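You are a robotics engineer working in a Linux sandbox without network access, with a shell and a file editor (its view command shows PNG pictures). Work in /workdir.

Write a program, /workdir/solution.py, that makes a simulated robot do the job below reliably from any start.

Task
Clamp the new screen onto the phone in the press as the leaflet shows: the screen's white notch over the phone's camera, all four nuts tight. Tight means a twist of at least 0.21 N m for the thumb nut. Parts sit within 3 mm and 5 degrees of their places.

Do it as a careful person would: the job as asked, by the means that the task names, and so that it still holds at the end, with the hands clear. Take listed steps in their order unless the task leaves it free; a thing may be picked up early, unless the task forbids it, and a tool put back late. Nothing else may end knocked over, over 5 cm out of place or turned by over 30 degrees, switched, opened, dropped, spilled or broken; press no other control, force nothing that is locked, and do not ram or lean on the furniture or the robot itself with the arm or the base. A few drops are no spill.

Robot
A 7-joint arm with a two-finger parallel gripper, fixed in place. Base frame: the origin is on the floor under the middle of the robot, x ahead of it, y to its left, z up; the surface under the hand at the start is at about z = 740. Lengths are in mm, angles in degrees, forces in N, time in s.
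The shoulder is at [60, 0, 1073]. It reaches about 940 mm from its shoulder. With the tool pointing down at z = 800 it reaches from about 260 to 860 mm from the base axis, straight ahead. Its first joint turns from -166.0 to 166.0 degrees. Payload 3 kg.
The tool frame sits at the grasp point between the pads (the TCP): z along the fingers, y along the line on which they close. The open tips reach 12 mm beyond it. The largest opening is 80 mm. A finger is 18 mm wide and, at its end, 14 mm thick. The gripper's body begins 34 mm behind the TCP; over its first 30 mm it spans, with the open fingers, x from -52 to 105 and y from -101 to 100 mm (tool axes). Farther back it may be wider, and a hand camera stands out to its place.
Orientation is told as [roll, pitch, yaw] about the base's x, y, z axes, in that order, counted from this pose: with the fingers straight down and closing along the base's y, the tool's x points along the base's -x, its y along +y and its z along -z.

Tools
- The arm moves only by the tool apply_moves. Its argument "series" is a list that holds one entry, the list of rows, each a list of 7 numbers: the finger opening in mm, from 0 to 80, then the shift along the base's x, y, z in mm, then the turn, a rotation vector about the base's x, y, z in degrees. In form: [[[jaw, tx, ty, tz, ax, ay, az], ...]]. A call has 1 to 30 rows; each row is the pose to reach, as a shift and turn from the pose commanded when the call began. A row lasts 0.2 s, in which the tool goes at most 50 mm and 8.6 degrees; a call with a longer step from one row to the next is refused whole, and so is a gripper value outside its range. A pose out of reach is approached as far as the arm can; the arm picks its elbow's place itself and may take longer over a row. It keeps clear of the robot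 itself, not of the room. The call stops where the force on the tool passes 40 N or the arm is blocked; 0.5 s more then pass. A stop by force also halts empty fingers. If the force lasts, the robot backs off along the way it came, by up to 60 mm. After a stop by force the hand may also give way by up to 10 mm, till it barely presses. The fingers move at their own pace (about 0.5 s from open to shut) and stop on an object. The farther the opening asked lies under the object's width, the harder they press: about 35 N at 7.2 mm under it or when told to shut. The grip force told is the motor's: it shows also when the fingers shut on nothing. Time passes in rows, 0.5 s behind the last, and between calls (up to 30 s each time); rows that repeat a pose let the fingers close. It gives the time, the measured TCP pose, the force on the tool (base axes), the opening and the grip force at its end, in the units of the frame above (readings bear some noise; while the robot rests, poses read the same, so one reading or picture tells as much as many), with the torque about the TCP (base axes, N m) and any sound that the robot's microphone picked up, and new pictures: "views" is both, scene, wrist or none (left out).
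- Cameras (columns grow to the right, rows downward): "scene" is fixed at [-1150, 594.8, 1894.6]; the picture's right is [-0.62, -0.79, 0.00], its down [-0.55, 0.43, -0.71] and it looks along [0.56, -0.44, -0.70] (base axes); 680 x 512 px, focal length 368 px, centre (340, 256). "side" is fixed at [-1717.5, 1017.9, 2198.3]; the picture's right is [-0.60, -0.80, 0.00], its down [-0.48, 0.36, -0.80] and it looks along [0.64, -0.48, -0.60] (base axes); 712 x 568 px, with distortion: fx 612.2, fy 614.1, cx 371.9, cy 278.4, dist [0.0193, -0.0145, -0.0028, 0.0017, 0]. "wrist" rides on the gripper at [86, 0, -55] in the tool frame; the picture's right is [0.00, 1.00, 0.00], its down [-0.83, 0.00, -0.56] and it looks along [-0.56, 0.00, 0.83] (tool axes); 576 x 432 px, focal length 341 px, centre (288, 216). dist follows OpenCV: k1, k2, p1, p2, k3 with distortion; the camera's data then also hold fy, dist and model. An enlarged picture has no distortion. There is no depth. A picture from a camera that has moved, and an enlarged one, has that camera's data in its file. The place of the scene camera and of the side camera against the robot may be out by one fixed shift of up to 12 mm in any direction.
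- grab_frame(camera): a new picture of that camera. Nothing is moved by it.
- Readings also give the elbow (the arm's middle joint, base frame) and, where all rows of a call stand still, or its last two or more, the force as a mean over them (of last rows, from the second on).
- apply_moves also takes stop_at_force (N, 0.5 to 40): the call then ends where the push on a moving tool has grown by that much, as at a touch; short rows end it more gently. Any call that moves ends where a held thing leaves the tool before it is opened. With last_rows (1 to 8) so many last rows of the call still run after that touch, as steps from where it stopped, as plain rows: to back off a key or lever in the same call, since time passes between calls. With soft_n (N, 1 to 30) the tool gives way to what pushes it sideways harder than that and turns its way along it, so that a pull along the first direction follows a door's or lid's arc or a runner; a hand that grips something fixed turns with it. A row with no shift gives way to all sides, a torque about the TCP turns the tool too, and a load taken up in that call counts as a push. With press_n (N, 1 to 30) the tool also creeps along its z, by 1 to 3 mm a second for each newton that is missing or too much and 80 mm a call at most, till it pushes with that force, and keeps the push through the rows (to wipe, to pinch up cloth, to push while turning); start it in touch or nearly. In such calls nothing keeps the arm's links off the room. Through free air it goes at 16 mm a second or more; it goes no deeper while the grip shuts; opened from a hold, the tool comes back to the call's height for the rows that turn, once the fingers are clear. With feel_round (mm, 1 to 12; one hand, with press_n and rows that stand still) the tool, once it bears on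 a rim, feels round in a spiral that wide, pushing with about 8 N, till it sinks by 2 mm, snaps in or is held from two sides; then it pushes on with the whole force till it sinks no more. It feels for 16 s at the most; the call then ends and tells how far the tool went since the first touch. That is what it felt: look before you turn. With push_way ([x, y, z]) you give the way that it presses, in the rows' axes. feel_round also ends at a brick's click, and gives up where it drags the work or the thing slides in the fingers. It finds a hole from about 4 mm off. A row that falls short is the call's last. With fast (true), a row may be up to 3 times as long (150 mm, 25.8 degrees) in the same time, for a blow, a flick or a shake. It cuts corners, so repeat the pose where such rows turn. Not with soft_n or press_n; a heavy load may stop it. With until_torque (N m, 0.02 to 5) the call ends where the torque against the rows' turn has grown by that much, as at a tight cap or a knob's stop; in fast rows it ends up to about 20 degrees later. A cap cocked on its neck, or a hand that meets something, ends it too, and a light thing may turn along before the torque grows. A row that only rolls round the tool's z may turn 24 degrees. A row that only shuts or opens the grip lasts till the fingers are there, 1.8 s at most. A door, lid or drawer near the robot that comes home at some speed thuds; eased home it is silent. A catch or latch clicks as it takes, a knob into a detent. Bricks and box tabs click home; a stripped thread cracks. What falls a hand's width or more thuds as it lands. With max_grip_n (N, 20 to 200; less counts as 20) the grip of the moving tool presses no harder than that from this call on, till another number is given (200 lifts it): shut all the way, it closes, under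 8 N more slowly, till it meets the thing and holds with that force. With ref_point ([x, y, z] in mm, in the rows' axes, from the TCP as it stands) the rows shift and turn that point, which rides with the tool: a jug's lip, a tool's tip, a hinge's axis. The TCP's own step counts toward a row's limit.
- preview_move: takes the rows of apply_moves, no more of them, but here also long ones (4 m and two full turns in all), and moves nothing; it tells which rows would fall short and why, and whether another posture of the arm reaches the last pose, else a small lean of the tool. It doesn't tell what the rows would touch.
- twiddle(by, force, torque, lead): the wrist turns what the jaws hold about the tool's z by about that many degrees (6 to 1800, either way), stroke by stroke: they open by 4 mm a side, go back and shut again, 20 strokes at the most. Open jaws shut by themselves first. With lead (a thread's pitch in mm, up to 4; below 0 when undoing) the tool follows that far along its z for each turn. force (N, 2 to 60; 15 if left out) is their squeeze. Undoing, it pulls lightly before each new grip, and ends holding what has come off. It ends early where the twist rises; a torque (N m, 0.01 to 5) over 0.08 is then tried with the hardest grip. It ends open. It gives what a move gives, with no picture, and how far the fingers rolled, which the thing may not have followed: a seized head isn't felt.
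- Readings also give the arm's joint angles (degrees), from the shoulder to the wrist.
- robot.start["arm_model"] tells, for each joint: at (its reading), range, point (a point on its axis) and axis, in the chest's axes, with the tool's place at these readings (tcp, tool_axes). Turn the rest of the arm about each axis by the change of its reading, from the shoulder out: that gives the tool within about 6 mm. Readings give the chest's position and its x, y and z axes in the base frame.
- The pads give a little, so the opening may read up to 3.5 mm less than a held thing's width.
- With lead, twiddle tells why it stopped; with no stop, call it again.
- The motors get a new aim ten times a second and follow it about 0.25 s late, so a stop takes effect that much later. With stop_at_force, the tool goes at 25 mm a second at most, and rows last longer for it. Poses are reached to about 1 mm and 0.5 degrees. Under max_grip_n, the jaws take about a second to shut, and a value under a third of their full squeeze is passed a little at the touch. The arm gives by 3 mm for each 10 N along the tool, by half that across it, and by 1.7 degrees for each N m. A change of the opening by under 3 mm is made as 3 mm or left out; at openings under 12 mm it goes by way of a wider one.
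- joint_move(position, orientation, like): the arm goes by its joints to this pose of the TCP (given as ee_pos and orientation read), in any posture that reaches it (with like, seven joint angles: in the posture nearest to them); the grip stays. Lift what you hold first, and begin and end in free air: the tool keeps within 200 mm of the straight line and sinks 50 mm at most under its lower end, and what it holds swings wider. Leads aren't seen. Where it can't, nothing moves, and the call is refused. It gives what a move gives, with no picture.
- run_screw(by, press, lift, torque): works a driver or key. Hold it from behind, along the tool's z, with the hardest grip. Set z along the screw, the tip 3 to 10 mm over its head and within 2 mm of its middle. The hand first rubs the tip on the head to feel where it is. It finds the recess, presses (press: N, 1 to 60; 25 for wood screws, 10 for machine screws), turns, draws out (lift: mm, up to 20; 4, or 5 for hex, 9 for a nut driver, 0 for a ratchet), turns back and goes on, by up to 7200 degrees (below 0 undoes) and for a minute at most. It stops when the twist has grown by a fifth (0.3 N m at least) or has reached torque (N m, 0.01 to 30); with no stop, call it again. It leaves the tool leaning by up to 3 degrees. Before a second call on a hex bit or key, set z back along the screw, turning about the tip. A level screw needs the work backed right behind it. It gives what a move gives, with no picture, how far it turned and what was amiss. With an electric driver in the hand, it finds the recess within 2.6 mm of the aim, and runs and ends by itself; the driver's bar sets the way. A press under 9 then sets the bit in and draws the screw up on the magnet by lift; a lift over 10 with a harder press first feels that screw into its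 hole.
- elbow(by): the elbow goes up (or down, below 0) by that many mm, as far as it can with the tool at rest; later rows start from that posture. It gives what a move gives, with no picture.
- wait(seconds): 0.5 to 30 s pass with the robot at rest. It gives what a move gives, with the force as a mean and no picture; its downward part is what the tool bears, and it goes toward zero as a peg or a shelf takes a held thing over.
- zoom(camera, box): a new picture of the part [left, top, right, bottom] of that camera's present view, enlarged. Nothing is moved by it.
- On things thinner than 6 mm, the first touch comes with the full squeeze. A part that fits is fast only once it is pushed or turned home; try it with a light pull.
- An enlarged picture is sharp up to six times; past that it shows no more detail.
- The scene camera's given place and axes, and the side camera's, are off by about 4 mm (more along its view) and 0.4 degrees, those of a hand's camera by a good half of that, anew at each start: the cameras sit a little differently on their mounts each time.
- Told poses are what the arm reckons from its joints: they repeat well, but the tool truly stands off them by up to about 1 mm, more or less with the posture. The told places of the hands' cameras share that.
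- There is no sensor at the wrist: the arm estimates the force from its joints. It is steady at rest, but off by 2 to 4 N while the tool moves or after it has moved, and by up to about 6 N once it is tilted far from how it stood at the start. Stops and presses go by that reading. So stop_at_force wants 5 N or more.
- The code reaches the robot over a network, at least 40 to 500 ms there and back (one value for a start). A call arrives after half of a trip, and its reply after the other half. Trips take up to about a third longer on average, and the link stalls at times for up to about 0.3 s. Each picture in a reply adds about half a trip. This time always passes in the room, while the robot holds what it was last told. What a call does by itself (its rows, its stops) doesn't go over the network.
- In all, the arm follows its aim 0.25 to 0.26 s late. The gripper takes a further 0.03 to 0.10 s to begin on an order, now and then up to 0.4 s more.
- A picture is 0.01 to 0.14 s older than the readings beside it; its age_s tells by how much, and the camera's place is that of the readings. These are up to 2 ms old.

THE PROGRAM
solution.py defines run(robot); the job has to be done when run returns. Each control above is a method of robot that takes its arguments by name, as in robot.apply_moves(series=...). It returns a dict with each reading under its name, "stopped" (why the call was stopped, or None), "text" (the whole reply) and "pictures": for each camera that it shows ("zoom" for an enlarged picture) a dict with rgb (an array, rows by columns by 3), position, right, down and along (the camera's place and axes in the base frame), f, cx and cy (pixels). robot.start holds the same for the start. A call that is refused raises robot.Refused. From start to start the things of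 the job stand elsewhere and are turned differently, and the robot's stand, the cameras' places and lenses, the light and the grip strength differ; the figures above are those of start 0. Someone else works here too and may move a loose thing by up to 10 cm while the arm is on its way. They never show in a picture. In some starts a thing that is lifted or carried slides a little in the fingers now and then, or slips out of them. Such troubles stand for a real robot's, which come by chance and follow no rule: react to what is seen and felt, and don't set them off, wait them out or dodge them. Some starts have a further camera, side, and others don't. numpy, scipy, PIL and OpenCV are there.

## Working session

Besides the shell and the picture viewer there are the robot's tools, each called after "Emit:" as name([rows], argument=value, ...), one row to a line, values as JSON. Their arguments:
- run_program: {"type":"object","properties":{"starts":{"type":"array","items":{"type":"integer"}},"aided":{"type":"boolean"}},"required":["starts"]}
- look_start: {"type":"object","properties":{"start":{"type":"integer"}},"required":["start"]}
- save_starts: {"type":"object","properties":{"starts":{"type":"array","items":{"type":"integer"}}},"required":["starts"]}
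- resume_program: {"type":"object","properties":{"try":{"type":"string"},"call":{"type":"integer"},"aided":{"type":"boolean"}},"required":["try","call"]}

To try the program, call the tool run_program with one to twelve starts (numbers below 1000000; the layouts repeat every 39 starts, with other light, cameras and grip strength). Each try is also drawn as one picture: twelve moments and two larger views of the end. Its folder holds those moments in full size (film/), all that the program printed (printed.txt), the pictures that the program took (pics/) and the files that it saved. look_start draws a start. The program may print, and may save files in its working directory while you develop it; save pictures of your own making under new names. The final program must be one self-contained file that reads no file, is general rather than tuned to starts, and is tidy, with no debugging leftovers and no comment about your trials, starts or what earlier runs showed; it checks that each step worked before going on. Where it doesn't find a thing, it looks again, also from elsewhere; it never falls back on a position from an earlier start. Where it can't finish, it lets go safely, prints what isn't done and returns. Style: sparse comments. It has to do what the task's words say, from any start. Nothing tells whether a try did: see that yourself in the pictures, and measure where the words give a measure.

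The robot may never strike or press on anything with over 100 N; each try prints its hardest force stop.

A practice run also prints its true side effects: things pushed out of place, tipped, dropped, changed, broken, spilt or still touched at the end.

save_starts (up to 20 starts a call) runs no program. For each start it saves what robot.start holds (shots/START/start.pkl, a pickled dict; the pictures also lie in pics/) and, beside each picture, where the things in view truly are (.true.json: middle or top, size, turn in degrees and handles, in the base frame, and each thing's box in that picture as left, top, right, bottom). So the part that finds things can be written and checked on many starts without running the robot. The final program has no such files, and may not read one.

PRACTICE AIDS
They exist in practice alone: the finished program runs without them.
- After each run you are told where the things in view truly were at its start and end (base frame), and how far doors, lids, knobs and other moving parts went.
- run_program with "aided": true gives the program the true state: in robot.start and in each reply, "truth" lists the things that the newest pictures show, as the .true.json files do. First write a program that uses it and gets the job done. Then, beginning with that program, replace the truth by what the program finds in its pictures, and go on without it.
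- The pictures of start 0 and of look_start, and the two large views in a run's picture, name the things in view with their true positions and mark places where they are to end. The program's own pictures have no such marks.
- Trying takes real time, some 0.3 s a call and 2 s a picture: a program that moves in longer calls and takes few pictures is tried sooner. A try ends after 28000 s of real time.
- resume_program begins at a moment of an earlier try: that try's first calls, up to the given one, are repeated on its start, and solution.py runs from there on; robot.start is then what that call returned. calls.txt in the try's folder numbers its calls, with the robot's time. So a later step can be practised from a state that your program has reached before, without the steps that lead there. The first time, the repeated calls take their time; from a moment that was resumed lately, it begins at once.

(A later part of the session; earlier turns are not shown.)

```bash
cd /workdir && cat src/e_job.py
```

```text
# Moving and finding things

KIT = {GUIDE: 4, PHONE: 1, SCREEN: 1, PAD: 1, BRIDGE: 2, NUT: 4}


def persist(step, failure, tries):
    """Repeats a step until it returns something true."""
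    for _ in range(tries):
        try:
            result = step()
            if result:
                return result
        except Mishap as mishap:
            print(f"Trying again: {mishap}.")
    raise Stuck(failure)


class Bench:
    """What is known of the things on the bench, and the looking that keeps it up to date."""

    def __init__(self, robot):
        self.robot, self.arm = robot, Arm(robot)
        self.mat = self.leaflet = self.rests = self.base = None
        self.loose = []
        self.built = []  # posed in the base's frame
        self.held, self.held_width = None, 0.0  # posed in the tool frame
        self.trail = None  # where a part went astray
        self.failures = []  # tool poses that did not work out for the part in hand

    @property
    def press(self):
        built = [Thing(part.shape, self.base.pose @ part.pose) for part in self.built]
        return [self.base] + built if self.base else []

    def others(self, *but):
        return [thing for thing in [self.leaflet, self.rests] + self.press + self.loose if thing and thing not in but]

    def space(self, *but):
        return Space(self.mat, self.others(*but), self.failures)

    def missing(self, shape):
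        return KIT[shape] - sum(thing.shape is shape for thing in self.loose + self.built + [self.held] if thing)

    def floor_under(self, thing):
        """The height of what a part lies on, and whether that is even."""
        top = self.mat.pose[2, 3]
        if off_mat(self.mat, thing.corners).any():
            return top - MAT_HEIGHT, False
        on_rests = thing.shape is SCREEN and self.rests and np.hypot(*(thing.middle - self.rests.middle)[:2]) < 12
        return top + (REST_HEIGHT if on_rests else 0), True

    def lose(self, thing, reason):
        """Forgets a loose part, to be searched for where it was."""
        self.loose, self.trail = [other for other in self.loose if other is not thing], thing.middle
        raise Mishap(reason)

    def check_hold(self):
        arm = self.arm
        if self.held and (arm.width < self.held_width - 5 or "left the tool" in (arm.reply["stopped"] or "")):
            note('text', f'SLIP {arm.tool[:3, 3]} w {arm.width} {arm.reply["stopped"]}')
            name, self.trail, self.held = self.held.shape.name, apply(arm.tool, self.held.middle), None
            arm.move(raised(arm.aim, 50), pace=15.0)
            raise Mishap(f"the {name} slipped out of the fingers")

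    def paths_to(self, goal):
        """Paths that pass just over whatever stands between: the straight one first, then detours."""
        arm, space, floor = self.arm, self.space(), self.mat.pose[2, 3]
        boxes, pace = hand_blocks(max(arm.jaw, arm.width)), 22.0 if self.held else 30.0
        if self.held:
            boxes = np.vstack([boxes, [np.c_[self.held.corners.min(0), self.held.corners.max(0) + (0, 0, 4)]]])

        def clear(tool, margin):
            return min(lowest(tool, boxes) - floor, space.gaps(tool, boxes).min()) > margin

        straight = between(arm.aim, goal, pace)
        middle = straight[len(straight) // 2]
        for margin, detour in product((7, 2), (0, 70, -70, 160, -160)):
            aside = shifted(middle, turn(z=bearing(middle[:3, 3] - SHOULDER)) @ (detour, 0, 0))
            path = [arm.aim] + (route([arm.aim, aside, goal], pace) if detour else straight)
            needs = [next((lift for lift in range(0, 300, 4) if clear(raised(tool, lift), margin)), np.inf)
                     for tool in path]
            if max(needs) < np.inf:
                rows = np.arange(len(path))
                lifts = (needs - 12 * (np.abs(rows - rows[:, None]) - 1).clip(0)).max(1)
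                path = [raised(tool, lift) for tool, lift in zip(path, lifts)]
                yield between(arm.aim, path[0], 15.0) + path[1:] + between(path[-1], goal, 15.0)

    def travel(self, goal):
        arm, high = self.arm, self.mat.pose[2, 3] + 250
        path = None if arm.wound_up and not self.held else next(filter(arm.can_follow, self.paths_to(goal)), None)
        if path is None and abs(arm.reply["joint angles"][2]) > 20:
            note('text', f'UNWIND {arm.reply["joint angles"]}')
            arm.unwind(high)
            self.check_hold()
            path = next(filter(arm.can_follow, self.paths_to(goal)), None)
        arrived = path is not None and arm.follow(path) and max(apart(arm.tool, goal)) < 4
        self.check_hold()
        if not arrived:
            note('short' if path else 'nopath', goal)
            self.failures.append(goal)
            if path:
                arm.move(raised(arm.aim, 40), pace=15.0)
            raise Mishap("the hand could not get where it was sent")

    def look(self, target, distance, points=None, lean=15, heading=None):
        """Takes a picture of the target from a place that is free and in reach."""
        space, options = self.space(), []
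        wanted = bearing(-self.arm.tool[:3, 0]) if heading is None else heading
        for swing, slant, scale in product(range(-180, 180, 20), range(-20, 31, 10), (1, 0.85)):
            tool = viewpoint(target, distance * scale, wanted + swing, lean + slant, 12 if self.held else CAMERA_LEAN)
            cost = 3 * strain(tool) + abs(swing) / (90 if heading is None else 30) + abs(slant) / 15 + 5 * (1 - scale)
            options.append((cost + space.doubt(tool), tool))
        for cost, tool in sorted(options, key=lambda option: option[0]):
            if cost < np.inf and space.gaps(tool, hand_blocks(80)).min() > 25:
                if not self.held:
                    self.arm.jaw = 80.0
                self.travel(tool)
                break
        return self.arm.picture(points)

    def scan(self, distance=480, lean=10):
        """Pictures of the whole mat."""
        stations = [-330, -110, 110, 330]
        if apply(inverse(self.mat.pose), self.arm.tool[:3, 3])[0] > 0:
            stations.reverse()
        return [self.look(apply(self.mat.pose, (x, 0, 0)), distance,
                          apply(self.mat.pose, block((x - 160, x + 160), (-230, 230), (0,))),
                          lean, bearing(self.mat.pose[:3, 1])) for x in stations]

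    def survey(self):
        """Finds the mat, the leaflet, the base and the parts, and calibrates the camera on the base."""
        for mat in self.likely_mats():
            self.set_mat(mat)
            poster = self.look(apply(self.mat.pose, (0, 260, 90)), 500, None, 35, bearing(self.mat.pose[:3, 1]))
            views = self.scan()
            mat = best_of(candidates(MAT, views + [poster], self.mat.pose, (160, 60), mat.pose[2, 3], 1)) or mat
            self.set_mat(fit(mat, views, (5, 5, FIXED, FIXED, FIXED, 0.7)))
            if self.find_base(views, self.mat.pose, MAT_SIZE):
                break
        else:
            raise Mishap("the press was not seen")
        guesses = [self.mat.pose @ pose((x, y, -MAT_HEIGHT), yaw=yaw)
                   for x, y, yaw in product((-100, -35, 30, 95), (200, 220, 240), (-6, 0, 6))]
        leaflet = best_of(fit(Thing(LEAFLET, guess), [poster], (20, 10, FIXED, 0.3, FIXED, 3),
                              axes=self.mat.pose[:3, :3]) for guess in guesses)
        if leaflet.match > 0.5:
            self.leaflet = leaflet
        persist(self.calibrate_camera, "the camera could not be calibrated", 3)
        self.find_parts(views, self.mat.pose, MAT_SIZE + 70)
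        for thing in self.loose:
            if thing.shape is SCREEN and abs(thing.bottom - self.mat.pose[2, 3] - REST_HEIGHT) < 4:
                self.rests = Thing(RESTS, raised(thing.pose, self.mat.pose[2, 3] + REST_HEIGHT - thing.bottom))
        return True

    def likely_mats(self):
        arm, top, start = self.arm, BENCH_Z + MAT_HEIGHT, self.robot.start
        home, area = np.add(start["ee_pos"], (0, 0, 80)), pose((*start["ee_pos"][:2], 0))
        views = [View(start["pictures"][name], tool_of(start), start["gripper_width"]) for name in ("scene", "wrist")]
        yield from candidates(MAT, views, area, (480, 480), top, 1)
        for swing in (-40, 40, 120):
            arm.move(hand(home, bearing(home - SHOULDER) + swing))
            views.append(arm.picture())
        yield from candidates(MAT, views, area, (480, 480), top, 2)

    def set_mat(self, mat):
        """Takes the mat with its y axis away from the robot, and the leaflet as close behind it."""
        if mat.pose[:3, 1] @ (mat.middle - SHOULDER) < 0:
            mat.pose = mat.pose @ pose(yaw=180)
        self.mat, self.leaflet = mat, Thing(LEAFLET, mat.pose @ pose((0, 200, -MAT_HEIGHT)))

    def calibrate_camera(self):
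        out = bearing(self.base.middle - SHOULDER)
        stands = ((-60, 10, 300), (-30, 38, 230), (30, 12, 230), (75, 38, 300), (120, 15, 280))
        views = [self.look(self.base.middle, distance, self.base.corners, lean, out + swing)
                 for swing, lean, distance in stands]
        if not calibrate(self.base, views):
            self.relocate_base()
        self.mat.pose[2, 3] = self.base.pose[2, 3]
        return True

    def fit_base(self, frame, views, spread):
        guides = [part for part in self.built if part.shape is GUIDE]
        covers = [Thing(part.shape, frame @ part.pose) for part in self.built if part not in guides]
        if self.held:
            covers.append(Thing(self.held.shape, self.arm.tool @ self.held.pose))
        seen = fit(Thing(with_parts(BASE, guides), frame), views, spread, covers)
        return Thing(BASE, seen.pose, seen.match)

    def confirm_base(self, views):
        """Tells whether the pictures show the press where it was, and refines its pose."""
        for spread, enough in (((0.7, 0.7, 0.5, FIXED, FIXED, 0.4), 0.65), ((3, 3, 1, FIXED, FIXED, 2), 0.58)):
            base = self.fit_base(self.base.pose, views, spread)
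            note('base', base, self.base)
            if base.match > enough:
                self.base = base
                return True
        return False

    def find_base(self, views, area, half):
        frames = [guess.pose for guess in candidates(BASE, views, area, half, self.mat.pose[2, 3], 3)]
        if self.base:
            frames = [frame @ pose(yaw=180 * (frame[:3, 0] @ self.base.pose[:3, 0] < 0))
                      for frame in frames + [self.base.pose]]
        base = best_of(self.fit_base(frame, views, (3, 3, 1, FIXED, FIXED, 2)) for frame in frames)
        if base is None or base.match < 0.58:
            return False
        self.base = base
        return True

    def relocate_base(self):
        """Looks for the press anew; whatever was under way has to begin again."""
        if not (self.find_base([self.look(self.base.middle, 380)], self.base.pose, (130, 130))
                or self.find_base(self.circle_round(self.base.middle), self.base.pose, (130, 130))
                or self.find_base(self.scan(), self.mat.pose, MAT_SIZE)):
            raise Stuck("the press was lost from sight")
        raise Mishap("the press was not seen where it had been")

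    def circle_round(self, place):
        """Pictures of a place from three sides."""
        out, place = bearing(place - SHOULDER), np.r_[place[:2], self.mat.pose[2, 3] + 15]
        return [self.look(place, 330, place + block((-90, 90), (-90, 90), (0,)), 22, out + swing)
                for swing in (-70, 35, 140)]

    def find_parts(self, views, area, half, hunches=()):
        """Renews what is known of the loose parts, as far as the pictures show them."""
        guesses = [thing for thing in self.loose if any(view.shows(thing) for view in views)]
        self.loose = [thing for thing in self.loose if thing not in guesses]
        for shape, rest in [(shape, 0) for shape in KIT] + [(SCREEN, REST_HEIGHT)]:
            count = KIT[shape] - sum(part.shape is shape for part in self.built)
            if count:
                guesses += candidates(shape, views, area, half, self.mat.pose[2, 3] + rest, count + 2)
        press = self.press
        found = [recognise(guess, views, press, *self.floor_under(guess)) for guess in guesses + list(hunches)
                 if any(view.shows(guess) for view in views)]
        found.sort(key=lambda thing: 0.2 * off_mat(self.mat, [thing.middle], 20).any() - thing.merit)
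        for spare, thing in product((False, True), found):
            wanted = self.missing(thing.shape) > 0 and thing.match > 0.65
            if ((wanted or spare and thing.match > 0.85 and not off_mat(self.mat, [thing.middle], 20).any())
                    and not any(thing.clashes(other) for other in self.loose)
                    and not any(thing.overlaps(other, -1) for other in press + [self.leaflet])):
                self.loose.append(thing)
        note('parts', self.loose)

    def search(self, shape, place, seats):
        """Looks round a place for a part that may lie anyhow, even in its seat."""
        views = self.circle_round(place)
        if any(view.shows(self.base) for view in views):
            self.find_base(views, self.base.pose, (130, 130))
        others = self.others()
        hunches = [fit(guess, views, (2, 2, 2, 3, 3, 3), others)
                   for guess in tumbled(shape, views, place, self.mat.pose[2, 3], others)]
        hunches = sorted(hunches, key=lambda thing: -thing.merit)[:3]
        note('parts', hunches)
        self.find_parts(views, pose(place), (170, 170),
                        hunches + [Thing(shape, self.base.pose @ seat) for seat in seats[:4]])

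    def search_all(self, shape, seats):
        """Goes over the whole mat, ever more closely, until a part of this kind turns up."""
        stations = [self.base.middle] + list(apply(self.mat.pose, block(range(-360, 361, 144), (-90, 90), (0,))))
        for step in [(480, 10), (400, 30)] + stations:
            if len(step) == 2:
                views = self.scan(*step)
                self.find_base(views, self.mat.pose, MAT_SIZE)
                self.find_parts(views, self.mat.pose, MAT_SIZE + 70)
            else:
                self.search(shape, step, seats)
            if any(thing.shape is shape for thing in self.loose):
                return
        raise Stuck(f"no {shape.name} was found")

    def find(self, shape, seats):
        """The loose part of this kind that lies nearest to the press, freshly seen with what lies round it."""
        fresh = self.trail is not None
        if fresh:
            place, self.trail = self.trail, None
            self.search(shape, place, seats)
        if not any(thing.shape is shape for thing in self.loose):
            self.search_all(shape, seats)
        thing = min((thing for thing in self.loose if thing.shape is shape),
                    key=lambda thing: np.linalg.norm(thing.middle - self.base.middle))
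        if fresh and np.linalg.norm((thing.middle - place)[:2]) < 120:
< truncated lines 284-389 >
... + [(behind, False)] * (behind is not None)
            for length in range(10, 91, 10):
                moved = Thing(thing.shape, shifted(thing.pose, length * way + (0, 0, 4 * leaning)))
                tools = [(tool, top) for tool, top in tools if space.cost(shifted(tool, length * way), 0) < np.inf]
                if not tools or room > 0.5 and space.room_for(moved) < max(min(room, 8) - 1.5, 0.3):
                    break
                gain = (space.room_for(moved) - room + 0.4 * far * length * np.cos(np.radians(swing))
                        + 0.2 * leaning * (np.linalg.norm(moved.middle - self.base.middle)
                                           - np.linalg.norm(thing.middle - self.base.middle)))
                lagging = Thing(thing.shape, shifted(thing.pose, (length - 7) * way))
                cost = min(100 - gain, np.inf if leaning else space.best_grasp(lagging, options).cost + length / 80)
                cost += 3 * off_mat(self.mat, moved.corners).any()
                for tool, top in tools:
                    yield cost + space.cost(tool, 0) + 30 * (top and leaning), tool, length * way, top

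    def move_aside(self, thing, options, space):
        """Draws or pushes a part that is too far off, hemmed in or leaning steeply."""
        arm = self.arm
        cost, tool, shift, on_top = min(self.ways_aside(thing, options, space), key=lambda way: way[0],
                                        default=[np.inf] * 4)
        if cost == np.inf:
            self.lose(thing, f"there is no way to take the {thing.shape.name}")
        note('text', f'ASIDE {shift} top {on_top} tilt {tilt(tool):.0f} cost {cost:.1f} at {tool[:3, 3]}')
        arm.jaw = 0.0
        self.travel(raised(tool, 30))
        self.failures.append(tool)
        if on_top:
            arm.move(raised(tool, 2), pace=5.0, stop_at_force=9)
            arm.press(8)
            arm.move(shifted(arm.aim, shift), pace=4.0, press_n=8, push_way=[0, 0, -1], stop_at_force=22)
        elif arm.creep(tool):
            arm.move(shifted(tool, shift * (1 + 5 / np.linalg.norm(shift))), pace=4.0, stop_at_force=8)
        note('drawn', shifted(tool, shift))
        arm.move(raised(arm.aim, 45), pace=10.0)
        thing.pose = shifted(thing.pose, shift)

    def measure_hold(self):
        """Sees how the part lies in the fingers."""
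        arm, shape = self.arm, self.held.shape
        guess = Thing(pad_shape(arm.width) if shape is PAD else shape, arm.tool @ self.held.pose)
        views, axes = [arm.picture(np.vstack([guess.corners, guess.corners - (0, 0, 10)]))], arm.tool[:3, :3]
        seen = best_of(fit(guess, views, spread, axes=axes) for spread in ((1,) * 6, (2, 2, 2, 3, 3, 3)))
        lower = [Thing(guess.shape, raised(guess.pose, -drop)) for drop in (4, 8, 12)]
        slid = best_of(fit(thing, views, (1.5, 1, 2.5, 1.5, lean, 1.5), axes=axes)
                       for thing, lean in product(lower, (3, 8)))
        seen = fit(slid if slid.match > seen.match + 0.04 else seen, views, (1,) * 6, axes=axes)
        note('held', seen, guess)
        if seen.match > 0.5:
            self.held.pose = inverse(arm.tool) @ seen.pose

    def let_go(self):
        arm = self.arm
        thing, self.held = Thing(self.held.shape, arm.tool @ self.held.pose), None
        arm.grip(self.held_width + 8)
        arm.move(raised(arm.aim, 15), pace=5.0)
        arm.move(raised(arm.aim, 35), pace=15.0)
        return thing

    def free_spot(self, tool, rest, options):
        """A place with room for the held part and for the hand, and where one of the grasps can be had."""
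        shape, space, here = self.held.shape, self.space(), self.arm.tool[:3, 3]
        if shape is SCREEN and self.rests:
            spots = [self.rests.pose @ pose(yaw=yaw) for yaw in (0, 180)]
            for spot in sorted(spots, key=lambda spot: strain(spot @ tool)):
                if space.cost(spot @ tool, self.held_width + 8) < 15:
                    return spot
        spots = [self.mat.pose @ pose((x, y, 0), yaw=yaw)
                 for x, y, yaw in product(range(-360, 361, 30), range(-120, 121, 30), range(0, 360, 30))]
        spots.sort(key=lambda spot: 40 * strain(spot @ tool) + np.linalg.norm(spot[:3, 3] - here) / 5)
        for margin, spot in product((28, 16, 8), spots):
            laid = Thing(shape, spot @ rest)
            if (space.room_for(laid) > margin and space.cost(spot @ tool, self.held_width + 8) < 75 / margin
                    and (not options or tilt(laid.pose) > 5 or space.best_grasp(laid, options).cost < 100 / margin)):
                return spot
        raise Stuck(f"there is no free spot for the {shape.name}")

    def park(self, options=()):
        """Lays the held part down, upright if it can, to be taken again with one of the grasps."""
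        arm, shape, tool = self.arm, self.held.shape, inverse(self.held.pose)
        as_held = Thing(shape, pose(axes=(arm.tool @ self.held.pose)[:3, :3]))
        _, release, rest = min(stances(shape, tool, self.held_width), key=lambda way: way[0],
                               default=[raised(as_held.pose, -as_held.bottom)] * 3)
        spot = self.free_spot(release @ tool, rest, options)
        laid = Thing(shape, spot @ rest)
        note('park', laid, laid)
        self.travel(raised(spot @ release @ tool, 25))
        self.measure_hold()
        sunk = Thing(shape, arm.tool @ self.held.pose).bottom - Thing(shape, spot @ release).bottom
        arm.creep(raised(arm.aim, -min(sunk, 26)))
        self.check_hold()
        self.let_go()
        if shape is PAD and tilt(laid.pose) > 175:
            laid.pose = laid.pose @ pose((0, 0, shape.height), turn(x=180))
        self.loose.append(laid)

    def insert(self, seat):
        """Lowers the held part onto its seat, giving way sideways and feeling round if it catches."""
        arm, shape = self.arm, self.held.shape

        def at(height):
            return raised(self.base.pose @ seat @ inverse(self.held.pose), height - seat[2, 3])

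        self.travel(at(STUD_TOP + 14))
        self.measure_hold()
        if not self.confirm_base([arm.picture(self.base.corners)]):
            self.relocate_base()
        tool, placed = inverse(self.held.pose), self.base.pose @ seat
        if self.space().seating(shape, tool, self.held_width, [placed])[0] == np.inf:
            raise Mishap(f"the {shape.name} has moved in the fingers")
        goal = landing(placed, tool)
        if arm.move(at(STUD_TOP + 8), at(RIMS[shape] + 3), pace=5.0, stop_at_force=12):
            arm.move(raised(goal, -1.5 * (shape is not SCREEN)), pace=0.5 if shape is NUT else 1.2,
                     soft_n=3, stop_at_force=14)
        note('seated', goal)
        self.check_hold()
        if arm.tool[2, 3] > goal[2, 3] + 2.2 and shape is not NUT:
            arm.press(8, feel_round=3)
            note('felt', goal)
            self.check_hold()
        if arm.tool[2, 3] > goal[2, 3] + 2.2:
            arm.move(raised(arm.aim, at(STUD_TOP + 14)[2, 3] - arm.aim[2, 3]), pace=5.0, stop_at_force=20)
            self.check_hold()
            self.failures.append(goal)
            raise Mishap(f"the {shape.name} did not go in")

    def accept(self, thing, seats):
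        """Counts a part as built in if it lies in one of the seats."""
        frame = inverse(self.base.pose) @ thing.pose
        for seat in seats:
            distance = np.linalg.norm(thing.middle - apply(self.base.pose @ seat, thing.shape.middle))
            angle = apart(frame, seat)[1] * (0.6 if thing.shape is GUIDE else 1)
            if thing.shape is NUT:
                distance, angle = np.linalg.norm((frame - seat)[:3, 3] * (1, 1, 0.5)), tilt(frame) / 2
            if thing.match > 0.68 and distance < 2.6 and angle < 4:
                self.built.append(Thing(thing.shape, seat))
                return True
        return False

    def place(self, seats):
        """Puts the held part in a seat and checks it there, or lays it down for a better grip."""
        shape, space = self.held.shape, self.space()
        cost, number = space.seating(shape, inverse(self.held.pose), self.held_width,
                                     [self.base.pose @ seat for seat in seats])
        direct = sorted(self.seat_costs(shape, seats, space), key=lambda option: option[1])
        if cost > direct[0][1] + REGRASP_COST + 2:
            return self.park([(grasp, cost - direct[0][1]) for grasp, cost in direct if cost < direct[0][1] + 4])
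        self.insert(seats[number])
        if shape is NUT:
            self.arm.twiddle(300, 15, SNUG)
            self.held = None
        else:
            self.let_go()
        guess = Thing(shape, self.base.pose @ seats[number])
        views = [self.arm.picture(guess.corners)]
        seen = best_of(fit(way, views, (2, 2, 2, 2, 2, 3), self.press) for way in guess.either_way())
        note('check', seen, guess)
        if not self.accept(seen, seats):
            self.lose(guess, f"the {shape.name} was not seen in its seat")
        return True

    def install(self, shape, seats):
        """Brings a part of this kind to one of the seats that are still free."""
        seats = [seat for seat in seats if not any(
            part.shape is shape and apart(part.pose, seat)[0] < 20 for part in self.built)]

        def step():
            if self.held:
                return self.place(seats)
            thing = self.find(shape, seats)
            if self.accept(thing, seats):
                self.loose.remove(thing)
                return True
            return self.fetch(thing, seats)

        persist(step, f"the {shape.name} could not be put in its place", 30)
        self.failures.clear()
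        if sum(part.shape is shape for part in self.built) == KIT[shape]:
            self.loose = [thing for thing in self.loose if thing.shape is not shape]

    def phone_seats(self):
        """The ways round for the phone that let the wrist bring the screen the same way round."""
        seats = [pose((0, 0, PLATE), yaw=yaw) for yaw in (0, 180)]
        for screen in self.loose:
            if screen.shape is SCREEN:
                costs = [min(grasp.cost + strain(screen.pose @ grasp.tool) + strain(self.base.pose @ seat @ grasp.tool)
                             for grasp in grasps(SCREEN)) for seat in seats]
                return [seat for seat, cost in zip(seats, costs) if cost <= min(costs) + 2]
        return seats

    def reach_round(self, nut):
        """Brings the open fingers round a nut on its stud and notes its height; tells whether it is there."""
        arm = self.arm

        def above(frame, height):
            return hand(frame[:3, 3] + (0, 0, 16 + height), bearing(frame[:3, 3] - SHOULDER) + 130)

        arm.jaw = 38.0
        self.travel(above(self.base.pose @ nut.pose, 30))
        views = [arm.picture(self.base.corners)]
        if not self.confirm_base(views):
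            self.relocate_base()
        guess = Thing(NUT, self.base.pose @ nut.pose)
        seen = best_of(fit(Thing(NUT, raised(guess.pose, -drop)), views, (1, 1, 2, FIXED, FIXED, FIXED))
                       for drop in (0, (nut.pose[2, 3] - NUT_SEAT) / 2))
        note('nut', seen, guess)
        if seen.match < 0.55:
            return False
        nut.pose[2, 3] = seen.pose[2, 3] - self.base.pose[2, 3]
        note('text', f'left {nut.pose[2, 3] - NUT_SEAT:.2f}')
        if not arm.move(above(seen.pose, 0), pace=5.0, stop_at_force=12):
            arm.move(raised(arm.aim, 30))
            raise Mishap("the fingers did not get round the nut")
        return True

    def add_nut(self):
        """Puts a nut on a free stud and runs it down to the bridge."""
        seats = [pose((*STUD * way, STUD_TOP - 3), yaw=yaw) for yaw in range(0, 360, 40) for way in QUADRANTS]
        self.install(NUT, seats)
        nut, risen = self.built[-1], False

        def step():
            nonlocal risen
            if not self.reach_round(nut):
                self.trail = apply(self.base.pose, self.built.pop().middle)
                return True
            if risen and nut.pose[2, 3] < NUT_SEAT + 1.5:
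                self.arm.move(raised(self.arm.aim, 30))
                return True
            risen = self.arm.twiddle(1800, 15, SNUG)
            return False

        persist(step, "a nut does not run down its stud", 10)
        return nut in self.built

    def turn_nut(self, nut, squeeze, torque):
        """Gives a nut a quarter turn or less; tells whether the twist rose to the torque."""
        persist(lambda: self.reach_round(nut), "a nut is not seen on its stud", 4)
        return self.arm.twiddle(90, squeeze, torque)

    def tighten(self):
        """Tightens the nuts crosswise."""
        nuts = sorted((part for part in self.built if part.shape is NUT),
                      key=lambda nut: QUADRANTS.index(tuple(np.sign(nut.pose[:2, 3]))))
        for nut in nuts:
            self.tight += any(self.turn_nut(nut, 60, TIGHT) for _ in range(4))
        # The wrist springs back from a stop, so the last turn goes on until the fingers slip, at 0.4 to 0.6 N m.
        for nut in nuts:
            self.turn_nut(nut, 28, 1.0)

    def build(self):
        persist(self.survey, "the press was not found", 2)
        for _ in range(4):
            self.install(GUIDE, [pose((*(PEG - 6.5) * way, PLATE), yaw=bearing(way) - 45) for way in QUADRANTS])
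        self.install(PHONE, self.phone_seats())
        self.install(SCREEN, [raised(self.built[-1].pose, PHONE.height)])
        self.install(PAD, [raised(self.built[-1].pose, SCREEN.height) @ pose(yaw=yaw) for yaw in (0, 180)])
        for _ in range(2):
            self.install(BRIDGE, [pose((x, 0, PLATE), yaw=yaw) for x in (-STUD[0], STUD[0]) for yaw in (90, -90)])
        for _ in range(4):
            persist(self.add_nut, "a nut does not stay on its stud", 3)
        self.tighten()

    def withdraw(self):
        """Lays down what is held and takes the hand clear."""
        arm = self.arm
        try:
            persist(lambda: not self.held or self.park(), "the part could not be laid down", 4)
        except (Stuck, self.robot.Refused):
            if self.held:
                bottom = Thing(self.held.shape, arm.tool @ self.held.pose).bottom
                arm.creep(raised(arm.aim, self.mat.pose[2, 3] - bottom))
                self.let_go()
        arm.rise(BENCH_Z + 200)

    def undone(self):
        left = [(count - sum(part.shape is shape for part in self.built), f"{shape.name} to put in")
                for shape, count in KIT.items()] + [(KIT[NUT] - self.tight, "thumb nut to tighten")]
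        return ", ".join(f"{count} x {what}" for count, what in left if count > 0)


def run(robot):
    job = Job(robot)
    try:
        job.build()
    except (Stuck, robot.Refused) as problem:
        print(f"Stopped: {problem}.")
    job.withdraw()
    print(f"Not done: {job.undone()}." if job.undone() else "The screen is clamped and all four nuts are tight.")
```

```bash
cd /workdir && sed -n 280,392p src/e_job.py; cat src/c_arm.py
```

```text
            self.search_all(shape, seats)
        thing = min((thing for thing in self.loose if thing.shape is shape),
                    key=lambda thing: np.linalg.norm(thing.middle - self.base.middle))
        if fresh and np.linalg.norm((thing.middle - place)[:2]) < 120:
            return thing
        view = self.look(thing.middle, 290)
        if view.shows(self.base):
            self.find_base([view], self.base.pose, (130, 130))
        self.find_parts([view], pose(thing.middle), (170, 170))
        if thing in self.loose:
            self.loose.remove(thing)
        seen = [other for other in self.loose if other.shape is shape and view.shows(other)]
        nearest = min(seen, key=lambda other: np.linalg.norm(other.middle - thing.middle), default=None)
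        if nearest is None or self.missing(shape) > 0 and np.linalg.norm(nearest.middle - thing.middle) > 15:
            self.lose(thing, f"the {shape.name} was not seen where it had been")
        return nearest


# The job

# The height on the base at which each part meets what guides it.
RIMS = {GUIDE: PEG_TOP, PHONE: 32, SCREEN: 32, PAD: 32, BRIDGE: STUD_TOP, NUT: STUD_TOP}
NUT_SEAT = PLATE + BRIDGE.height
SNUG, TIGHT = 0.15, 0.27  # N m; the latter has a margin over the 0.21 that is asked


def over(tool, height):
    """A pose above the tool's from which it gets there without moving along the line of its fingers' closing."""
    return shifted(tool, height * ((0, 0, 1) - tool[2, 1] * tool[:3, 1]))


class Job(Bench):
    """The handling of the parts."""

    tight = 0  # nuts that have borne the twist

    def seat_costs(self, shape, seats, space):
        """Each grasp with the cost of seating the part from it."""
        placed = [self.base.pose @ seat for seat in seats]
        return [(grasp, grasp.cost + space.seating(shape, grasp.tool, grasp.width, placed)[0])
                for grasp in grasps(shape)]

    def options(self, thing, direct):
        """The grasps for a part as it lies, each with the cost of all that follows."""
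        anew = min(cost for _, cost in direct) + REGRASP_COST
        found = [(grasp, min(cost, grasp.cost + anew)) for grasp, cost in direct if tilt(thing.pose) < 50]
        if tilt(thing.pose) > 15 or thing.bottom > self.mat.pose[2, 3] + PLATE - 2:
            for grasp in odd_grasps(thing):
                parking = min((way[0] for way in stances(thing.shape, grasp.tool, grasp.width)), default=np.inf)
                found.append((grasp, grasp.cost + anew + parking))
        return found

    def fetch(self, thing, seats):
        """Picks a part up, if possible so that it can be seated with the same grip."""
        space = self.space(thing)
        direct = self.seat_costs(thing.shape, seats, space)
        for _ in range(3):
            options = self.options(thing, direct)
            plan = space.best_grasp(thing, options)
            note('plan', thing, plan)
            if plan.grasp is None:
                return self.move_aside(thing, options, space)
            if self.hover(thing, plan):
                break
        self.close_on(thing, plan, space)
        self.loose.remove(thing)
        self.held, self.held_width = Thing(thing.shape, inverse(self.arm.tool) @ thing.pose), self.arm.width
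        self.arm.move(raised(self.arm.aim, 15), pace=5.0, stop_at_force=20)
        self.check_hold()

    def hover(self, thing, plan):
        """Brings the hand over a part and looks again; tells whether it lies as was thought."""
        self.arm.jaw = plan.opening
        self.travel(over(thing.pose @ plan.grasp.tool, 50))
        seen = recognise(thing, [self.arm.picture(thing.corners)], self.others(thing), *self.floor_under(thing))
        note('hover', seen, thing)
        if seen.match < 0.6:
            self.lose(thing, f"the {thing.shape.name} is not where it was")
        distance, angle = apart(seen.pose, thing.pose)
        thing.pose = seen.pose
        return distance < 4 and angle < 5

    def close_on(self, thing, plan, space):
        arm, tool = self.arm, thing.pose @ plan.grasp.tool
        if arm.move(over(tool, 40), pace=15.0) and arm.move(over(tool, 10), pace=5.0, stop_at_force=12):
            arm.creep(tool)
        note('down', tool)
        if apart(arm.tool, tool)[0] < 2.5:
            if thing.shape is SCREEN and space.headroom(tool, hand_blocks(plan.opening)) < 2:
                arm.press(4)
            arm.grip(0)
            note('gripped', tool)
            if -5.5 < arm.width - plan.grasp.width < 3:
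                return
            arm.grip(plan.opening)
        arm.move(over(tool, 50), pace=15.0)
        self.failures.append(tool)
        self.lose(thing, f"the fingers did not get hold of the {thing.shape.name}")

    def ways_aside(self, thing, options, space):
        """Strokes that move a part to where it may be taken: cost, first pose, shift, and whether from on top."""
        room, inward = space.room_for(thing), bearing(SHOULDER - thing.middle)
        leaning = room < 4 and tilt(thing.pose) > 12
        far = wrist_distance(hand(thing.middle, 0)) > 670
        on_top = min(draws(thing), key=lambda tool: space.cost(tool, 0) + (180 - tilt(tool)) / 10)
        for swing in range(0, 360, 15 if leaning else 30):
            way = turn(z=inward + swing) @ (1, 0, 0)
            behind = min(pushes(thing, way, self.mat.pose[2, 3]) if room < 4 else [], default=None,
                         key=lambda tool: space.cost(tool, 0) + space.cost(shifted(tool, 30 * way), 0) + tool[2, 3] / 3)
            tools = [(on_top, True)] + [(behind, False)] * (behind is not None)
            for length in range(10, 91, 10):
                moved = Thing(thing.shape, shifted(thing.pose, length * way + (0, 0, 4 * leaning)))
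                tools = [(tool, top) for tool, top in tools if space.cost(shifted(tool, length * way), 0) < np.inf]


# The arm

CAMERA_AT, CAMERA_LEAN = np.array([86.0, 0.0, -55.0]), 34.2


def hand(at, heading, pitch=0.0):
    """A tool pose with the camera looking along the heading; pitch turns its view downward."""
    return pose(at, turn(y=pitch) @ DOWN, heading)


def twist(tool):
    """The hand's heading, counted from the direction in which the arm reaches out."""
    return wrap(bearing(-tool[:3, 0]) - bearing(tool[:3, 3] - SHOULDER), -135)


def wrist_distance(tool):
    back = SHOULDER - apply(tool, (0, 0, -207))
    axial = back @ tool[:3, 2]
    return np.hypot(axial, np.linalg.norm(back - axial * tool[:3, 2]) - 88)


def strain(tool):
    """A cost that grows toward the limits of the arm's reach and of its last joint."""
    distance, angle = wrist_distance(tool), twist(tool)
    if not (208 < distance < 715 and -112 < angle < 202):
        return np.inf
    return (max(distance - 690, 235 - distance, 0) / 8
            + max(-75 - angle, angle - 165, 0) / 8 + abs(angle - 20) / 150)


def between(start, end, pace):
    """Poses from start to end, each within one row's step of the last."""
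    ends = []
    for tool in (start, end):
        heading = bearing(tool[:3, 3] - SHOULDER) + twist(tool)
        ends.append(np.r_[tool[:3, 3], heading, rotvec(turn(z=-heading) @ tool[:3, :3] @ DOWN)])
    way = ends[1] - ends[0]
    rows = max(np.linalg.norm(way[:3]) / pace, np.hypot(way[3], 1.3 * np.linalg.norm(way[4:])) / 7.5, 1e-6)
    steps = np.r_[0.5, np.ones(int(np.ceil(rows)) - 1), 0.5] if rows > 0.5 else np.ones(1)
    states = ends[0] + np.outer(np.cumsum(steps) / steps.sum(), way)
    return [pose(state[:3], turn(*state[4:]) @ DOWN, state[3]) for state in states]


def route(stops, pace=40.0):
    return [tool for start, end in zip(stops, stops[1:]) for tool in between(start, end, pace)]


def tool_of(reply):
    return pose(reply["ee_pos"], Rotation.from_euler("xyz", reply["orientation"], degrees=True).as_matrix() @ DOWN)


class Arm:
    """Moves to absolute poses; aim is the pose commanded last, tool the one measured."""

    def __init__(self, robot):
        wrist = robot.start["pictures"]["wrist"]
        self.robot, self.mount, self.jaw = robot, np.eye(4), 80.0
        self.lens = np.array(wrist["rgb"].shape[1::-1]), wrist["f"]
        self.note(robot.start)

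    def note(self, reply, aim=None):
        self.reply, self.tool, self.width = reply, tool_of(reply), reply["gripper_width"]
        if aim is None or max(apart(aim, self.tool)) > 2:
            aim = self.tool
        self.aim = nudged(aim, 0.15 * change_to(self.tool, aim), np.eye(3), aim[:3, 3])

    def rows(self, path):
        changes = np.array([change_to(tool, self.aim) for tool in path])
        for last, this in zip(changes[:, 3:], changes[1:, 3:]):
            if np.linalg.norm(this - last) > 180:  # the turn has passed a half circle
                this *= 1 - 360 / np.linalg.norm(this)
        return [[[self.jaw, *change] for change in changes.tolist()]]

    def can_follow(self, path):
        samples = path[::-1][::len(path) // 30 + 1][::-1]
        return "would fall short: row" not in self.robot.preview_move(series=self.rows(samples))["text"]

    def follow(self, path, **options):
        """Runs through the poses; tells whether nothing stopped the hand."""
        for first in range(0, len(path), 21):
            part = path[first:first + 21]
            reply = self.robot.apply_moves(series=self.rows(part), **options)
            if reply["stopped"]:
                self.note(reply, raised(part[-1], reply["ee_pos"][2] - part[-1][2, 3]))
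                return False
            self.note(reply, part[-1])
            if max(apart(self.tool, part[-1])) > 12:
                return False
        return True

    def move(self, *tools, pace=40.0, **options):
        return self.follow(route([self.aim, *tools], pace), **options)

    def creep(self, tool):
        """Moves slowly and stops at a touch."""
        return self.move(tool, pace=2.5, stop_at_force=9)

    def rise(self, z):
        self.move(raised(self.aim, max(z - self.aim[2, 3], 0)), pace=20.0)

    @property
    def wound_up(self):
        return abs(self.reply["joint angles"][2]) > 50

    def unwind(self, z):
        """Rises to the height and brings the elbow back over the arm."""
        self.rise(z)
        out, angle = bearing(self.tool[:3, 3] - SHOULDER), np.clip(twist(self.tool), -60, 150)
        try:
            self.note(self.robot.joint_move(position=self.reply["ee_pos"], orientation=[0, 0, float(wrap(out + angle))],
                                            like=[float(out), 0, 0, 120, 0, 60, float(-angle)]))
        except self.robot.Refused:
            print("The arm could not change its posture.")

    def grip(self, jaw):
        self.jaw = float(np.clip(jaw, 0, 80))
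        self.follow([self.aim] * 2)

    def press(self, force, **options):
        """Bears down where the hand stands."""
        rows = self.rows([self.aim] * 6)
        self.note(self.robot.apply_moves(series=rows, press_n=force, push_way=[0, 0, -1], **options))

    def twiddle(self, angle, squeeze, torque):
        """Turns a nut and rises from it; tells whether the twist rose to the torque."""
        self.note(self.robot.twiddle(by=angle, force=squeeze, torque=torque, lead=THREAD_PITCH))
        self.jaw, risen = self.width, "twist" in (self.reply["stopped"] or "")
        note('text', ' | '.join(l for l in self.reply['text'].split('\n') if l.split(':')[0] not in ('t', 'elbow', 'chest position', 'chest axes', 'force', 'grasp_force', 'joint angles', 'mean force')))
        # The last joint may have ended at a limit, where the hand's heading alone would mislead.
        unwind = np.clip((self.reply["joint angles"][6] + 45) / 15, -7.5, 7.5)
        self.follow([pose(self.aim[:3, 3] + (0, 0, min(5 * k, 30)), self.aim[:3, :3], unwind * max(k - 3, 0))
                     for k in range(1, 12)])
        return risen

    def picture(self, points=None):
        """A wrist picture, enlarged so that it just holds the points."""
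        size, focus = self.lens
        low, high = np.zeros(2), size
        if points is not None:
            camera = self.tool @ pose(CAMERA_AT, turn(y=-CAMERA_LEAN) @ turn(z=90)) @ self.mount
            local = apply(inverse(camera), points)
            pixels = local[:, :2] / local[:, 2:].clip(20) * focus + size / 2
            low, high = (pixels.min(0) - 8).clip(0, size), (pixels.max(0) + 8).clip(0, size)
        half = size * max(((high - low) / size).max(), 1 / 6) / 2
        centre = ((low + high) / 2).clip(half, size - half)
        reply = self.robot.zoom(camera="wrist", box=[float(v) for v in (*(centre - half), *(centre + half))])
        note('zoom', reply)
        return View(reply["pictures"]["zoom"], self.tool, self.width, self.mount)


def viewpoint(target, distance, heading, lean, offset):
    """The tool pose for seeing the target along a line that leans so, at an offset from the tool's axis."""
    tool = hand((0, 0, 0), heading, offset - lean)
    sight = turn(z=heading) @ turn(y=-lean) @ (0, 0, -1)
    return shifted(tool, target - distance * sight - apply(tool, CAMERA_AT))
```

```bash
cd /workdir && cat src/a_geometry.py; cat final.sh build.sh
```

```text
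"""Builds the screen press as its leaflet shows: guides, phone, screen, pad, bridges, nuts.

Parts are found by fitting edge models to pictures from the wrist camera. Lengths are in mm,
angles in degrees, and poses are 4 x 4 matrices in the base frame.
"""
from collections import namedtuple
from functools import cached_property
from itertools import product

import cv2
import numpy as np
from scipy import fft, ndimage
from scipy.spatial import ConvexHull
from scipy.spatial.transform import Rotation

BENCH_Z = 740.0
SHOULDER = np.array([60.0, 0.0, 1073.0])
DOWN = np.diag([-1.0, 1.0, -1.0])
QUADRANTS = ((1, 1), (-1, -1), (-1, 1), (1, -1))


class Stuck(Exception):
    """The job cannot go on."""


class Mishap(Exception):
    """A step did not work and is to be tried again."""


# Poses

def turn(x=0.0, y=0.0, z=0.0):
    return Rotation.from_rotvec([x, y, z], degrees=True).as_matrix()


def pose(at=(0, 0, 0), axes=None, yaw=0.0):
    result = np.eye(4)
    result[:3, :3] = turn(z=yaw) @ (np.eye(3) if axes is None else axes)
    result[:3, 3] = at
    return result


def inverse(frame):
    return pose(-frame[:3, 3] @ frame[:3, :3], frame[:3, :3].T)


def apply(frame, points):
    return np.asarray(points, float) @ frame[:3, :3].T + frame[:3, 3]


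def shifted(frame, shift):
    return pose(frame[:3, 3] + shift, frame[:3, :3])


def raised(frame, height):
    return shifted(frame, (0, 0, height))


def nudged(frame, change, axes, pivot):
    """Shifts a pose and turns it about a pivot; the change is told along the given axes."""
    spin = turn(*(axes @ change[3:]))
    return pose(spin @ (frame[:3, 3] - pivot) + pivot + axes @ change[:3], spin @ frame[:3, :3])


def rotvec(axes):
    return Rotation.from_matrix(axes).as_rotvec(degrees=True)


def change_to(end, start):
    """The shift and the rotation vector that lead from one pose to another."""
    return np.r_[end[:3, 3] - start[:3, 3], rotvec(end[:3, :3] @ start[:3, :3].T)]


def apart(a, b):
    """Distance and angle between two poses."""
    return np.linalg.norm(change_to(a, b).reshape(2, 3), axis=1)


def bearing(vector):
    return np.degrees(np.arctan2(vector[1], vector[0]))


def tilt(frame):
    return np.degrees(np.arccos(np.clip(frame[2, 2], -1, 1)))


def wrap(angle, low=-180.0):
    return (angle - low) % 360 + low


# Models of the parts

def line(a, b, gap):
    """Samples of a straight edge, as rows of point and direction."""
    a, b = np.array(a, float), np.array(b, float)
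    length = np.linalg.norm(b - a)
    count = max(1, round(length / gap) - 1)
    share = np.arange(1, count + 1)[:, None] / (count + 1)
    return np.c_[a + share * (b - a), np.tile((b - a) / length, (count, 1))]


def chain(corners, z, gap):
    return np.vstack([line((*a, z), (*b, z), gap) for a, b in zip(corners, corners[1:])])


def oblong(x, y, z, half_x, half_y, gap, corner=0.0):
    sides = [line((x + corner - half_x, y + s * half_y, z), (x - corner + half_x, y + s * half_y, z), gap)
             for s in (1, -1)]
    ends = [line((x + s * half_x, y + corner - half_y, z), (x + s * half_x, y - corner + half_y, z), gap)
            for s in (1, -1)]
    return np.vstack(sides + ends)


def circle(x, y, z, radius, count):
    angle = np.arange(count) * 2 * np.pi / count
    cos, sin, zero = np.cos(angle), np.sin(angle), np.zeros(count)
    return np.c_[x + radius * cos, y + radius * sin, z + zero, -sin, cos, zero]


def uprights(corners, low, high, gap):
    return np.vstack([line((*corner, low), (*corner, high), gap) for corner in corners])


def moved_edges(frame, edges):
    return np.c_[apply(frame, edges[:, :3]), edges[:, 3:] @ frame[:3, :3].T]


def block(xs, ys, zs):
    return np.array(list(product(xs, ys, zs)), float)


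def drum(x, y, radius, zs):
    return np.vstack([circle(x, y, z, radius, 24)[:, :3] for z in zs])


def slab(half_x, half_y, height, corner):
    return np.vstack([drum(i * (half_x - corner), j * (half_y - corner), corner, (0, height))
                      for i, j in QUADRANTS])


def faces_of(solid):
    """Planes of a convex solid, as rows of outward normal and offset."""
    return np.unique(ConvexHull(solid).equations.round(4), axis=0)


def skin_of(solid, gap):
    """Points spread over the surface of a convex solid."""
    points = []
    for a, b, c in solid[ConvexHull(solid).simplices]:
        count = int(max(map(np.linalg.norm, (b - a, c - a, c - b))) / gap) + 1
        i, j = np.triu_indices(count + 1)
        points.append(a + (np.outer(i, b - a) + np.outer(count - j, c - a)) / count)
    points = np.vstack(points)
    return points[np.unique((points / gap).round(), axis=0, return_index=True)[1]]


class Shape:
    """A kind of thing, standing on z = 0: its convex solids and the edges that show in pictures."""

    def __init__(self, name, solids, edges, outline_z, period=360, colour=None, gap=2.0):
        self.name, self.solids, self.edges = name, solids, np.vstack(edges)
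        self.outline_z, self.period, self.colour, self.gap = outline_z, period, colour, gap
        self.faces = [faces_of(solid) for solid in solids]
        corners = np.vstack(solids)
        self.corners = block(*zip(corners.min(0), corners.max(0)))
        self.middle = self.corners.mean(0)
        self.height = corners[:, 2].max()
        self.radius = np.linalg.norm((corners - self.middle)[:, :2], axis=1).max()

    @cached_property
    def skin(self):
        return np.vstack([skin_of(solid, self.gap) for solid in self.solids])


def is_red(r, g, b):
    return (r > 1.5 * g) & (r > 1.5 * b)


def is_blue(r, g, b):
    return (b > 1.9 * r) & (b > 1.25 * g)


def is_yellow(r, g, b):
    return (r > 1.7 * b) & (g > 1.6 * b) & (r < 1.5 * g)


def guide_shape():
    arm = np.vstack([block((-13, 0), (0, 13), (0, 16.5)), block((-13, 0), (2.2, 13), (20,))])
    half = np.vstack([
        chain([(13, 13), (-13, 13), (-13, 2.2), (0, 2.2)], 20, 1.5),
        chain([(13, 13), (-13, 13), (-13, 0), (0, 0)], 0, 2.5),
        chain([(10.25, 10.25), (2.75, 10.25), (2.75, 2.75)], 20, 1.0),
        chain([(10.25, 10.25), (2.75, 10.25), (2.75, 2.75)], 0, 1.5),
        chain([(-13, 0), (0, 0)], 16.5, 2.5),
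        uprights([(-13, 13)], 0, 20, 2.0), uprights([(-13, 0)], 0, 16.5, 2.0)])
    return Shape("corner guide", [block((0, 13), (0, 13), (0, 20)), arm, arm[:, [1, 0, 2]]],
                 [half, half[:, [1, 0, 2, 4, 3, 5]], uprights([(13, 13)], 0, 20, 2.0)], 20, colour=is_red)


def bridge_shape():
    legs = [block((s * 34, s * 50), (-8, 8), (0, 22)) for s in (1, -1)]
    edges = [oblong(0, 0, 31.9, 51.8, 10.8, 3), oblong(0, 0, 22.1, 51.9, 10.9, 5),
             uprights(product((-51.9, 51.9), (-10.9, 10.9)), 22, 32, 3)]
    for s, leg in zip((1, -1), legs):
        edges += [circle(s * 42, 0, 32, 4.7, 20), oblong(s * 42, 0, 0, 8, 8, 4), uprights(leg[::2, :2], 0, 22, 4)]
    return Shape("clamp bridge", [block((-52, 52), (-11, 11), (22, 32))] + legs, edges, 32, 180, is_blue)


def pad_shape(width):
    return Shape("press pad", [slab(60, width / 2, 10, 7)],
                 [oblong(0, 0, z, 59.8, width / 2 - 0.2, 3, 7) for z in (0.5, 9.6)], 10, 180, is_yellow)


def base_shape():
    solids, edges = [block((-85, 85), (-55, 55), (0, PLATE))], [oblong(0, 0, 11.8, 84.6, 54.7, 4)]
    for i, j in QUADRANTS:
        x, y = PEG * (i, j)
        solids.append(np.vstack([block((x - 3.5, x + 3.5), (y - 3.5, y + 3.5), (PLATE, PEG_TOP - 2)),
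                                 block((x - 2.1, x + 2.1), (y - 2.1, y + 2.1), (PEG_TOP,))]))
        edges.append(oblong(x, y, PEG_TOP, 2.13, 2.13, 1.0))
        x, y = STUD * (i, j)
        solids.append(np.vstack([drum(x, y, 4, (PLATE, STUD_TOP - 1.5)), drum(x, y, 3, (STUD_TOP,))]))
        edges.append(circle(x, y, STUD_TOP, 2.96, 20))
    return Shape("press base", solids, edges, PLATE, 180)


def with_parts(shape, parts):
    """The shape with the parts as one; they are posed in its frame."""
    return Shape(shape.name, shape.solids + [apply(part.pose, solid) for part in parts for solid in part.shape.solids],
                 [shape.edges] + [moved_edges(part.pose, part.shape.edges[::2]) for part in parts], shape.outline_z)


def leaflet_shape():
    lean = pose((0, 0, -2), turn(x=61))
    edges = np.vstack([oblong(0, 150, 0, 210, 150, 12), oblong(0, 137, 0, 202, 129, 12)])
    return Shape("leaflet", [apply(lean, block((-210, 210), (0, 300), (-3, 0)))],
                 [moved_edges(lean, edges)], 0, gap=12.0)


PLATE, PEG_TOP, STUD_TOP, THREAD_PITCH = 12.0, 23.0, 54.0, 1.25
PEG, STUD = np.array([67.1, 35.1]), np.array([26.0, 42.0])
MAT_SIZE, MAT_HEIGHT, REST_HEIGHT = np.array([429.0, 174.5]), 6.0, 8.0

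GUIDE, PAD, BRIDGE, BASE, LEAFLET = guide_shape(), pad_shape(56), bridge_shape(), base_shape(), leaflet_shape()
PHONE = Shape("phone", [slab(60, 28, 9, 7)], [
    oblong(0, 0, 9, 58.05, 26.05, 4, 6), oblong(0, 0, 9, 55.5, 23.45, 4, 4),
    oblong(-11.5, 0, 9, 30.2, 19.85, 3, 2), oblong(45.9, 0, 9, 8.8, 11.45, 1.5, 4),
    circle(45.8, 0, 9, 5.75, 20)], 9)
SCREEN = Shape("screen", [slab(60, 28, 2, 7)], [
    oblong(0, 0, 1.3, 60, 28, 3, 7), circle(52.2, 0, 2, 2.7, 16), chain([(45.9, -7), (45.9, 7)], 2, 0.8),
    chain([(50, 11), (59, 11), (59, -11), (50, -11)], 2, 0.8)], 1.5)
NUT = Shape("thumb nut", [drum(0, 0, 14, (4, 15)), drum(0, 0, 9, (0, 4))],
            [circle(0, 0, z, radius, 40) for z, radius in ((15, 4.3), (15, 14), (4, 14), (0, 9), (0, 4.3))], 15, 0)
RESTS = Shape("screen rests", [block((-30, 30), (-16, 16), (-REST_HEIGHT, 0))], [np.empty((0, 6))], 0)
MAT = Shape("mat", [block(*zip(-MAT_SIZE, MAT_SIZE), (-MAT_HEIGHT, 0))], [oblong(0, 0, 0, *MAT_SIZE, 8, 8)],
            0, 180, gap=50.0)
SLABS = (PHONE, SCREEN, PAD)
# The other pose in which a part looks much the same.
REVERSED = {PHONE: pose(yaw=180), SCREEN: pose(yaw=180), NUT: pose((0, 0, NUT.height), turn(x=180)),
            GUIDE: pose((0, 0, GUIDE.height), turn(x=180), 90)}


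class Thing:
    def __init__(self, shape, frame, match=1.0):
        self.shape, self.pose, self.match = shape, frame, match

    @property
    def merit(self):
        """The match, less a little for lying tipped over, which is the less likely."""
        return self.match - 0.04 * (self.pose[2, 2] < 0.7)

    @property
    def middle(self):
        return apply(self.pose, self.shape.middle)

    @property
    def corners(self):
        return apply(self.pose, self.shape.corners)

    @property
    def skin(self):
        return apply(self.pose, self.shape.skin)

    @property
    def bottom(self):
        return apply(self.pose, np.vstack(self.shape.solids))[:, 2].min()

    def either_way(self):
        return [self] + [Thing(self.shape, self.pose @ way) for shape, way in REVERSED.items() if shape is self.shape]

    def resembles(self, other):
        """Tells whether the two lie much alike, leaving aside turns that change nothing."""
        axes = (self.pose[:3, :3] * other.pose[:3, :3]).sum(0)
        along = {0: 1, 180: abs(axes[0]), 360: axes[0]}[self.shape.period]
        return np.linalg.norm(self.middle - other.middle) < 4 and min(along, axes[2]) > 0.97

    def overlaps(self, other, margin):
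        cores = np.vstack([0.75 * solid + 0.25 * solid.mean(0) for solid in self.shape.solids]
                          + [solid.mean(0) for solid in self.shape.solids if margin > 0])
        points = apply(inverse(other.pose) @ self.pose, cores)
        return any(((points @ faces[:, :3].T + faces[:, 3]).max(1) < margin).any() for faces in other.shape.faces)

    def clashes(self, other):
        twin = self.shape is other.shape and np.linalg.norm(self.middle - other.middle) < 12
        return twin or self.overlaps(other, 1) or other.overlaps(self, 1)


def off_mat(mat, points, margin=0.0):
    return (np.abs(apply(inverse(mat.pose), points)[:, :2]) > MAT_SIZE + margin).any(1)


def hand_blocks(jaw):
    """Boxes round the fingers, the hand, its camera and the wrist, in the tool frame."""
    boxes = [((-22, 22), (-102, 102), (-70, -34)), ((-32, 32), (-102, 102), (-115, -70)),
             ((-53, -30), (-17, 17), (-83, -45)), ((75, 109), (-14, 14), (-83, -48)),
             ((-55, 55), (-90, 90), (-230, -115))]
    for side in (1, -1):
        for half, near, far, zs in ((9, 0, 14.5, (-6, 12)), (10.5, 5, 21, (-16, -6)), (10.5, 5, 26, (-34, -16))):
            boxes.append(((-half, half), sorted((side * (jaw / 2 + near), side * (jaw / 2 + far))), zs))
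    return np.array(boxes, float)
cat src/a_geometry.py src/b_vision.py src/c_arm.py src/d_plan.py src/e_job.py | grep -Ev "^\s*(if .*: )?note\(" > solution.py
python3 -c "import ast;ast.parse(open('solution.py').read())" && grep -n "[^.]note(" solution.py
cat src/a_geometry.py src/b_vision.py src/c_arm.py src/d_plan.py src/e_job.py "$@" > solution.py
```

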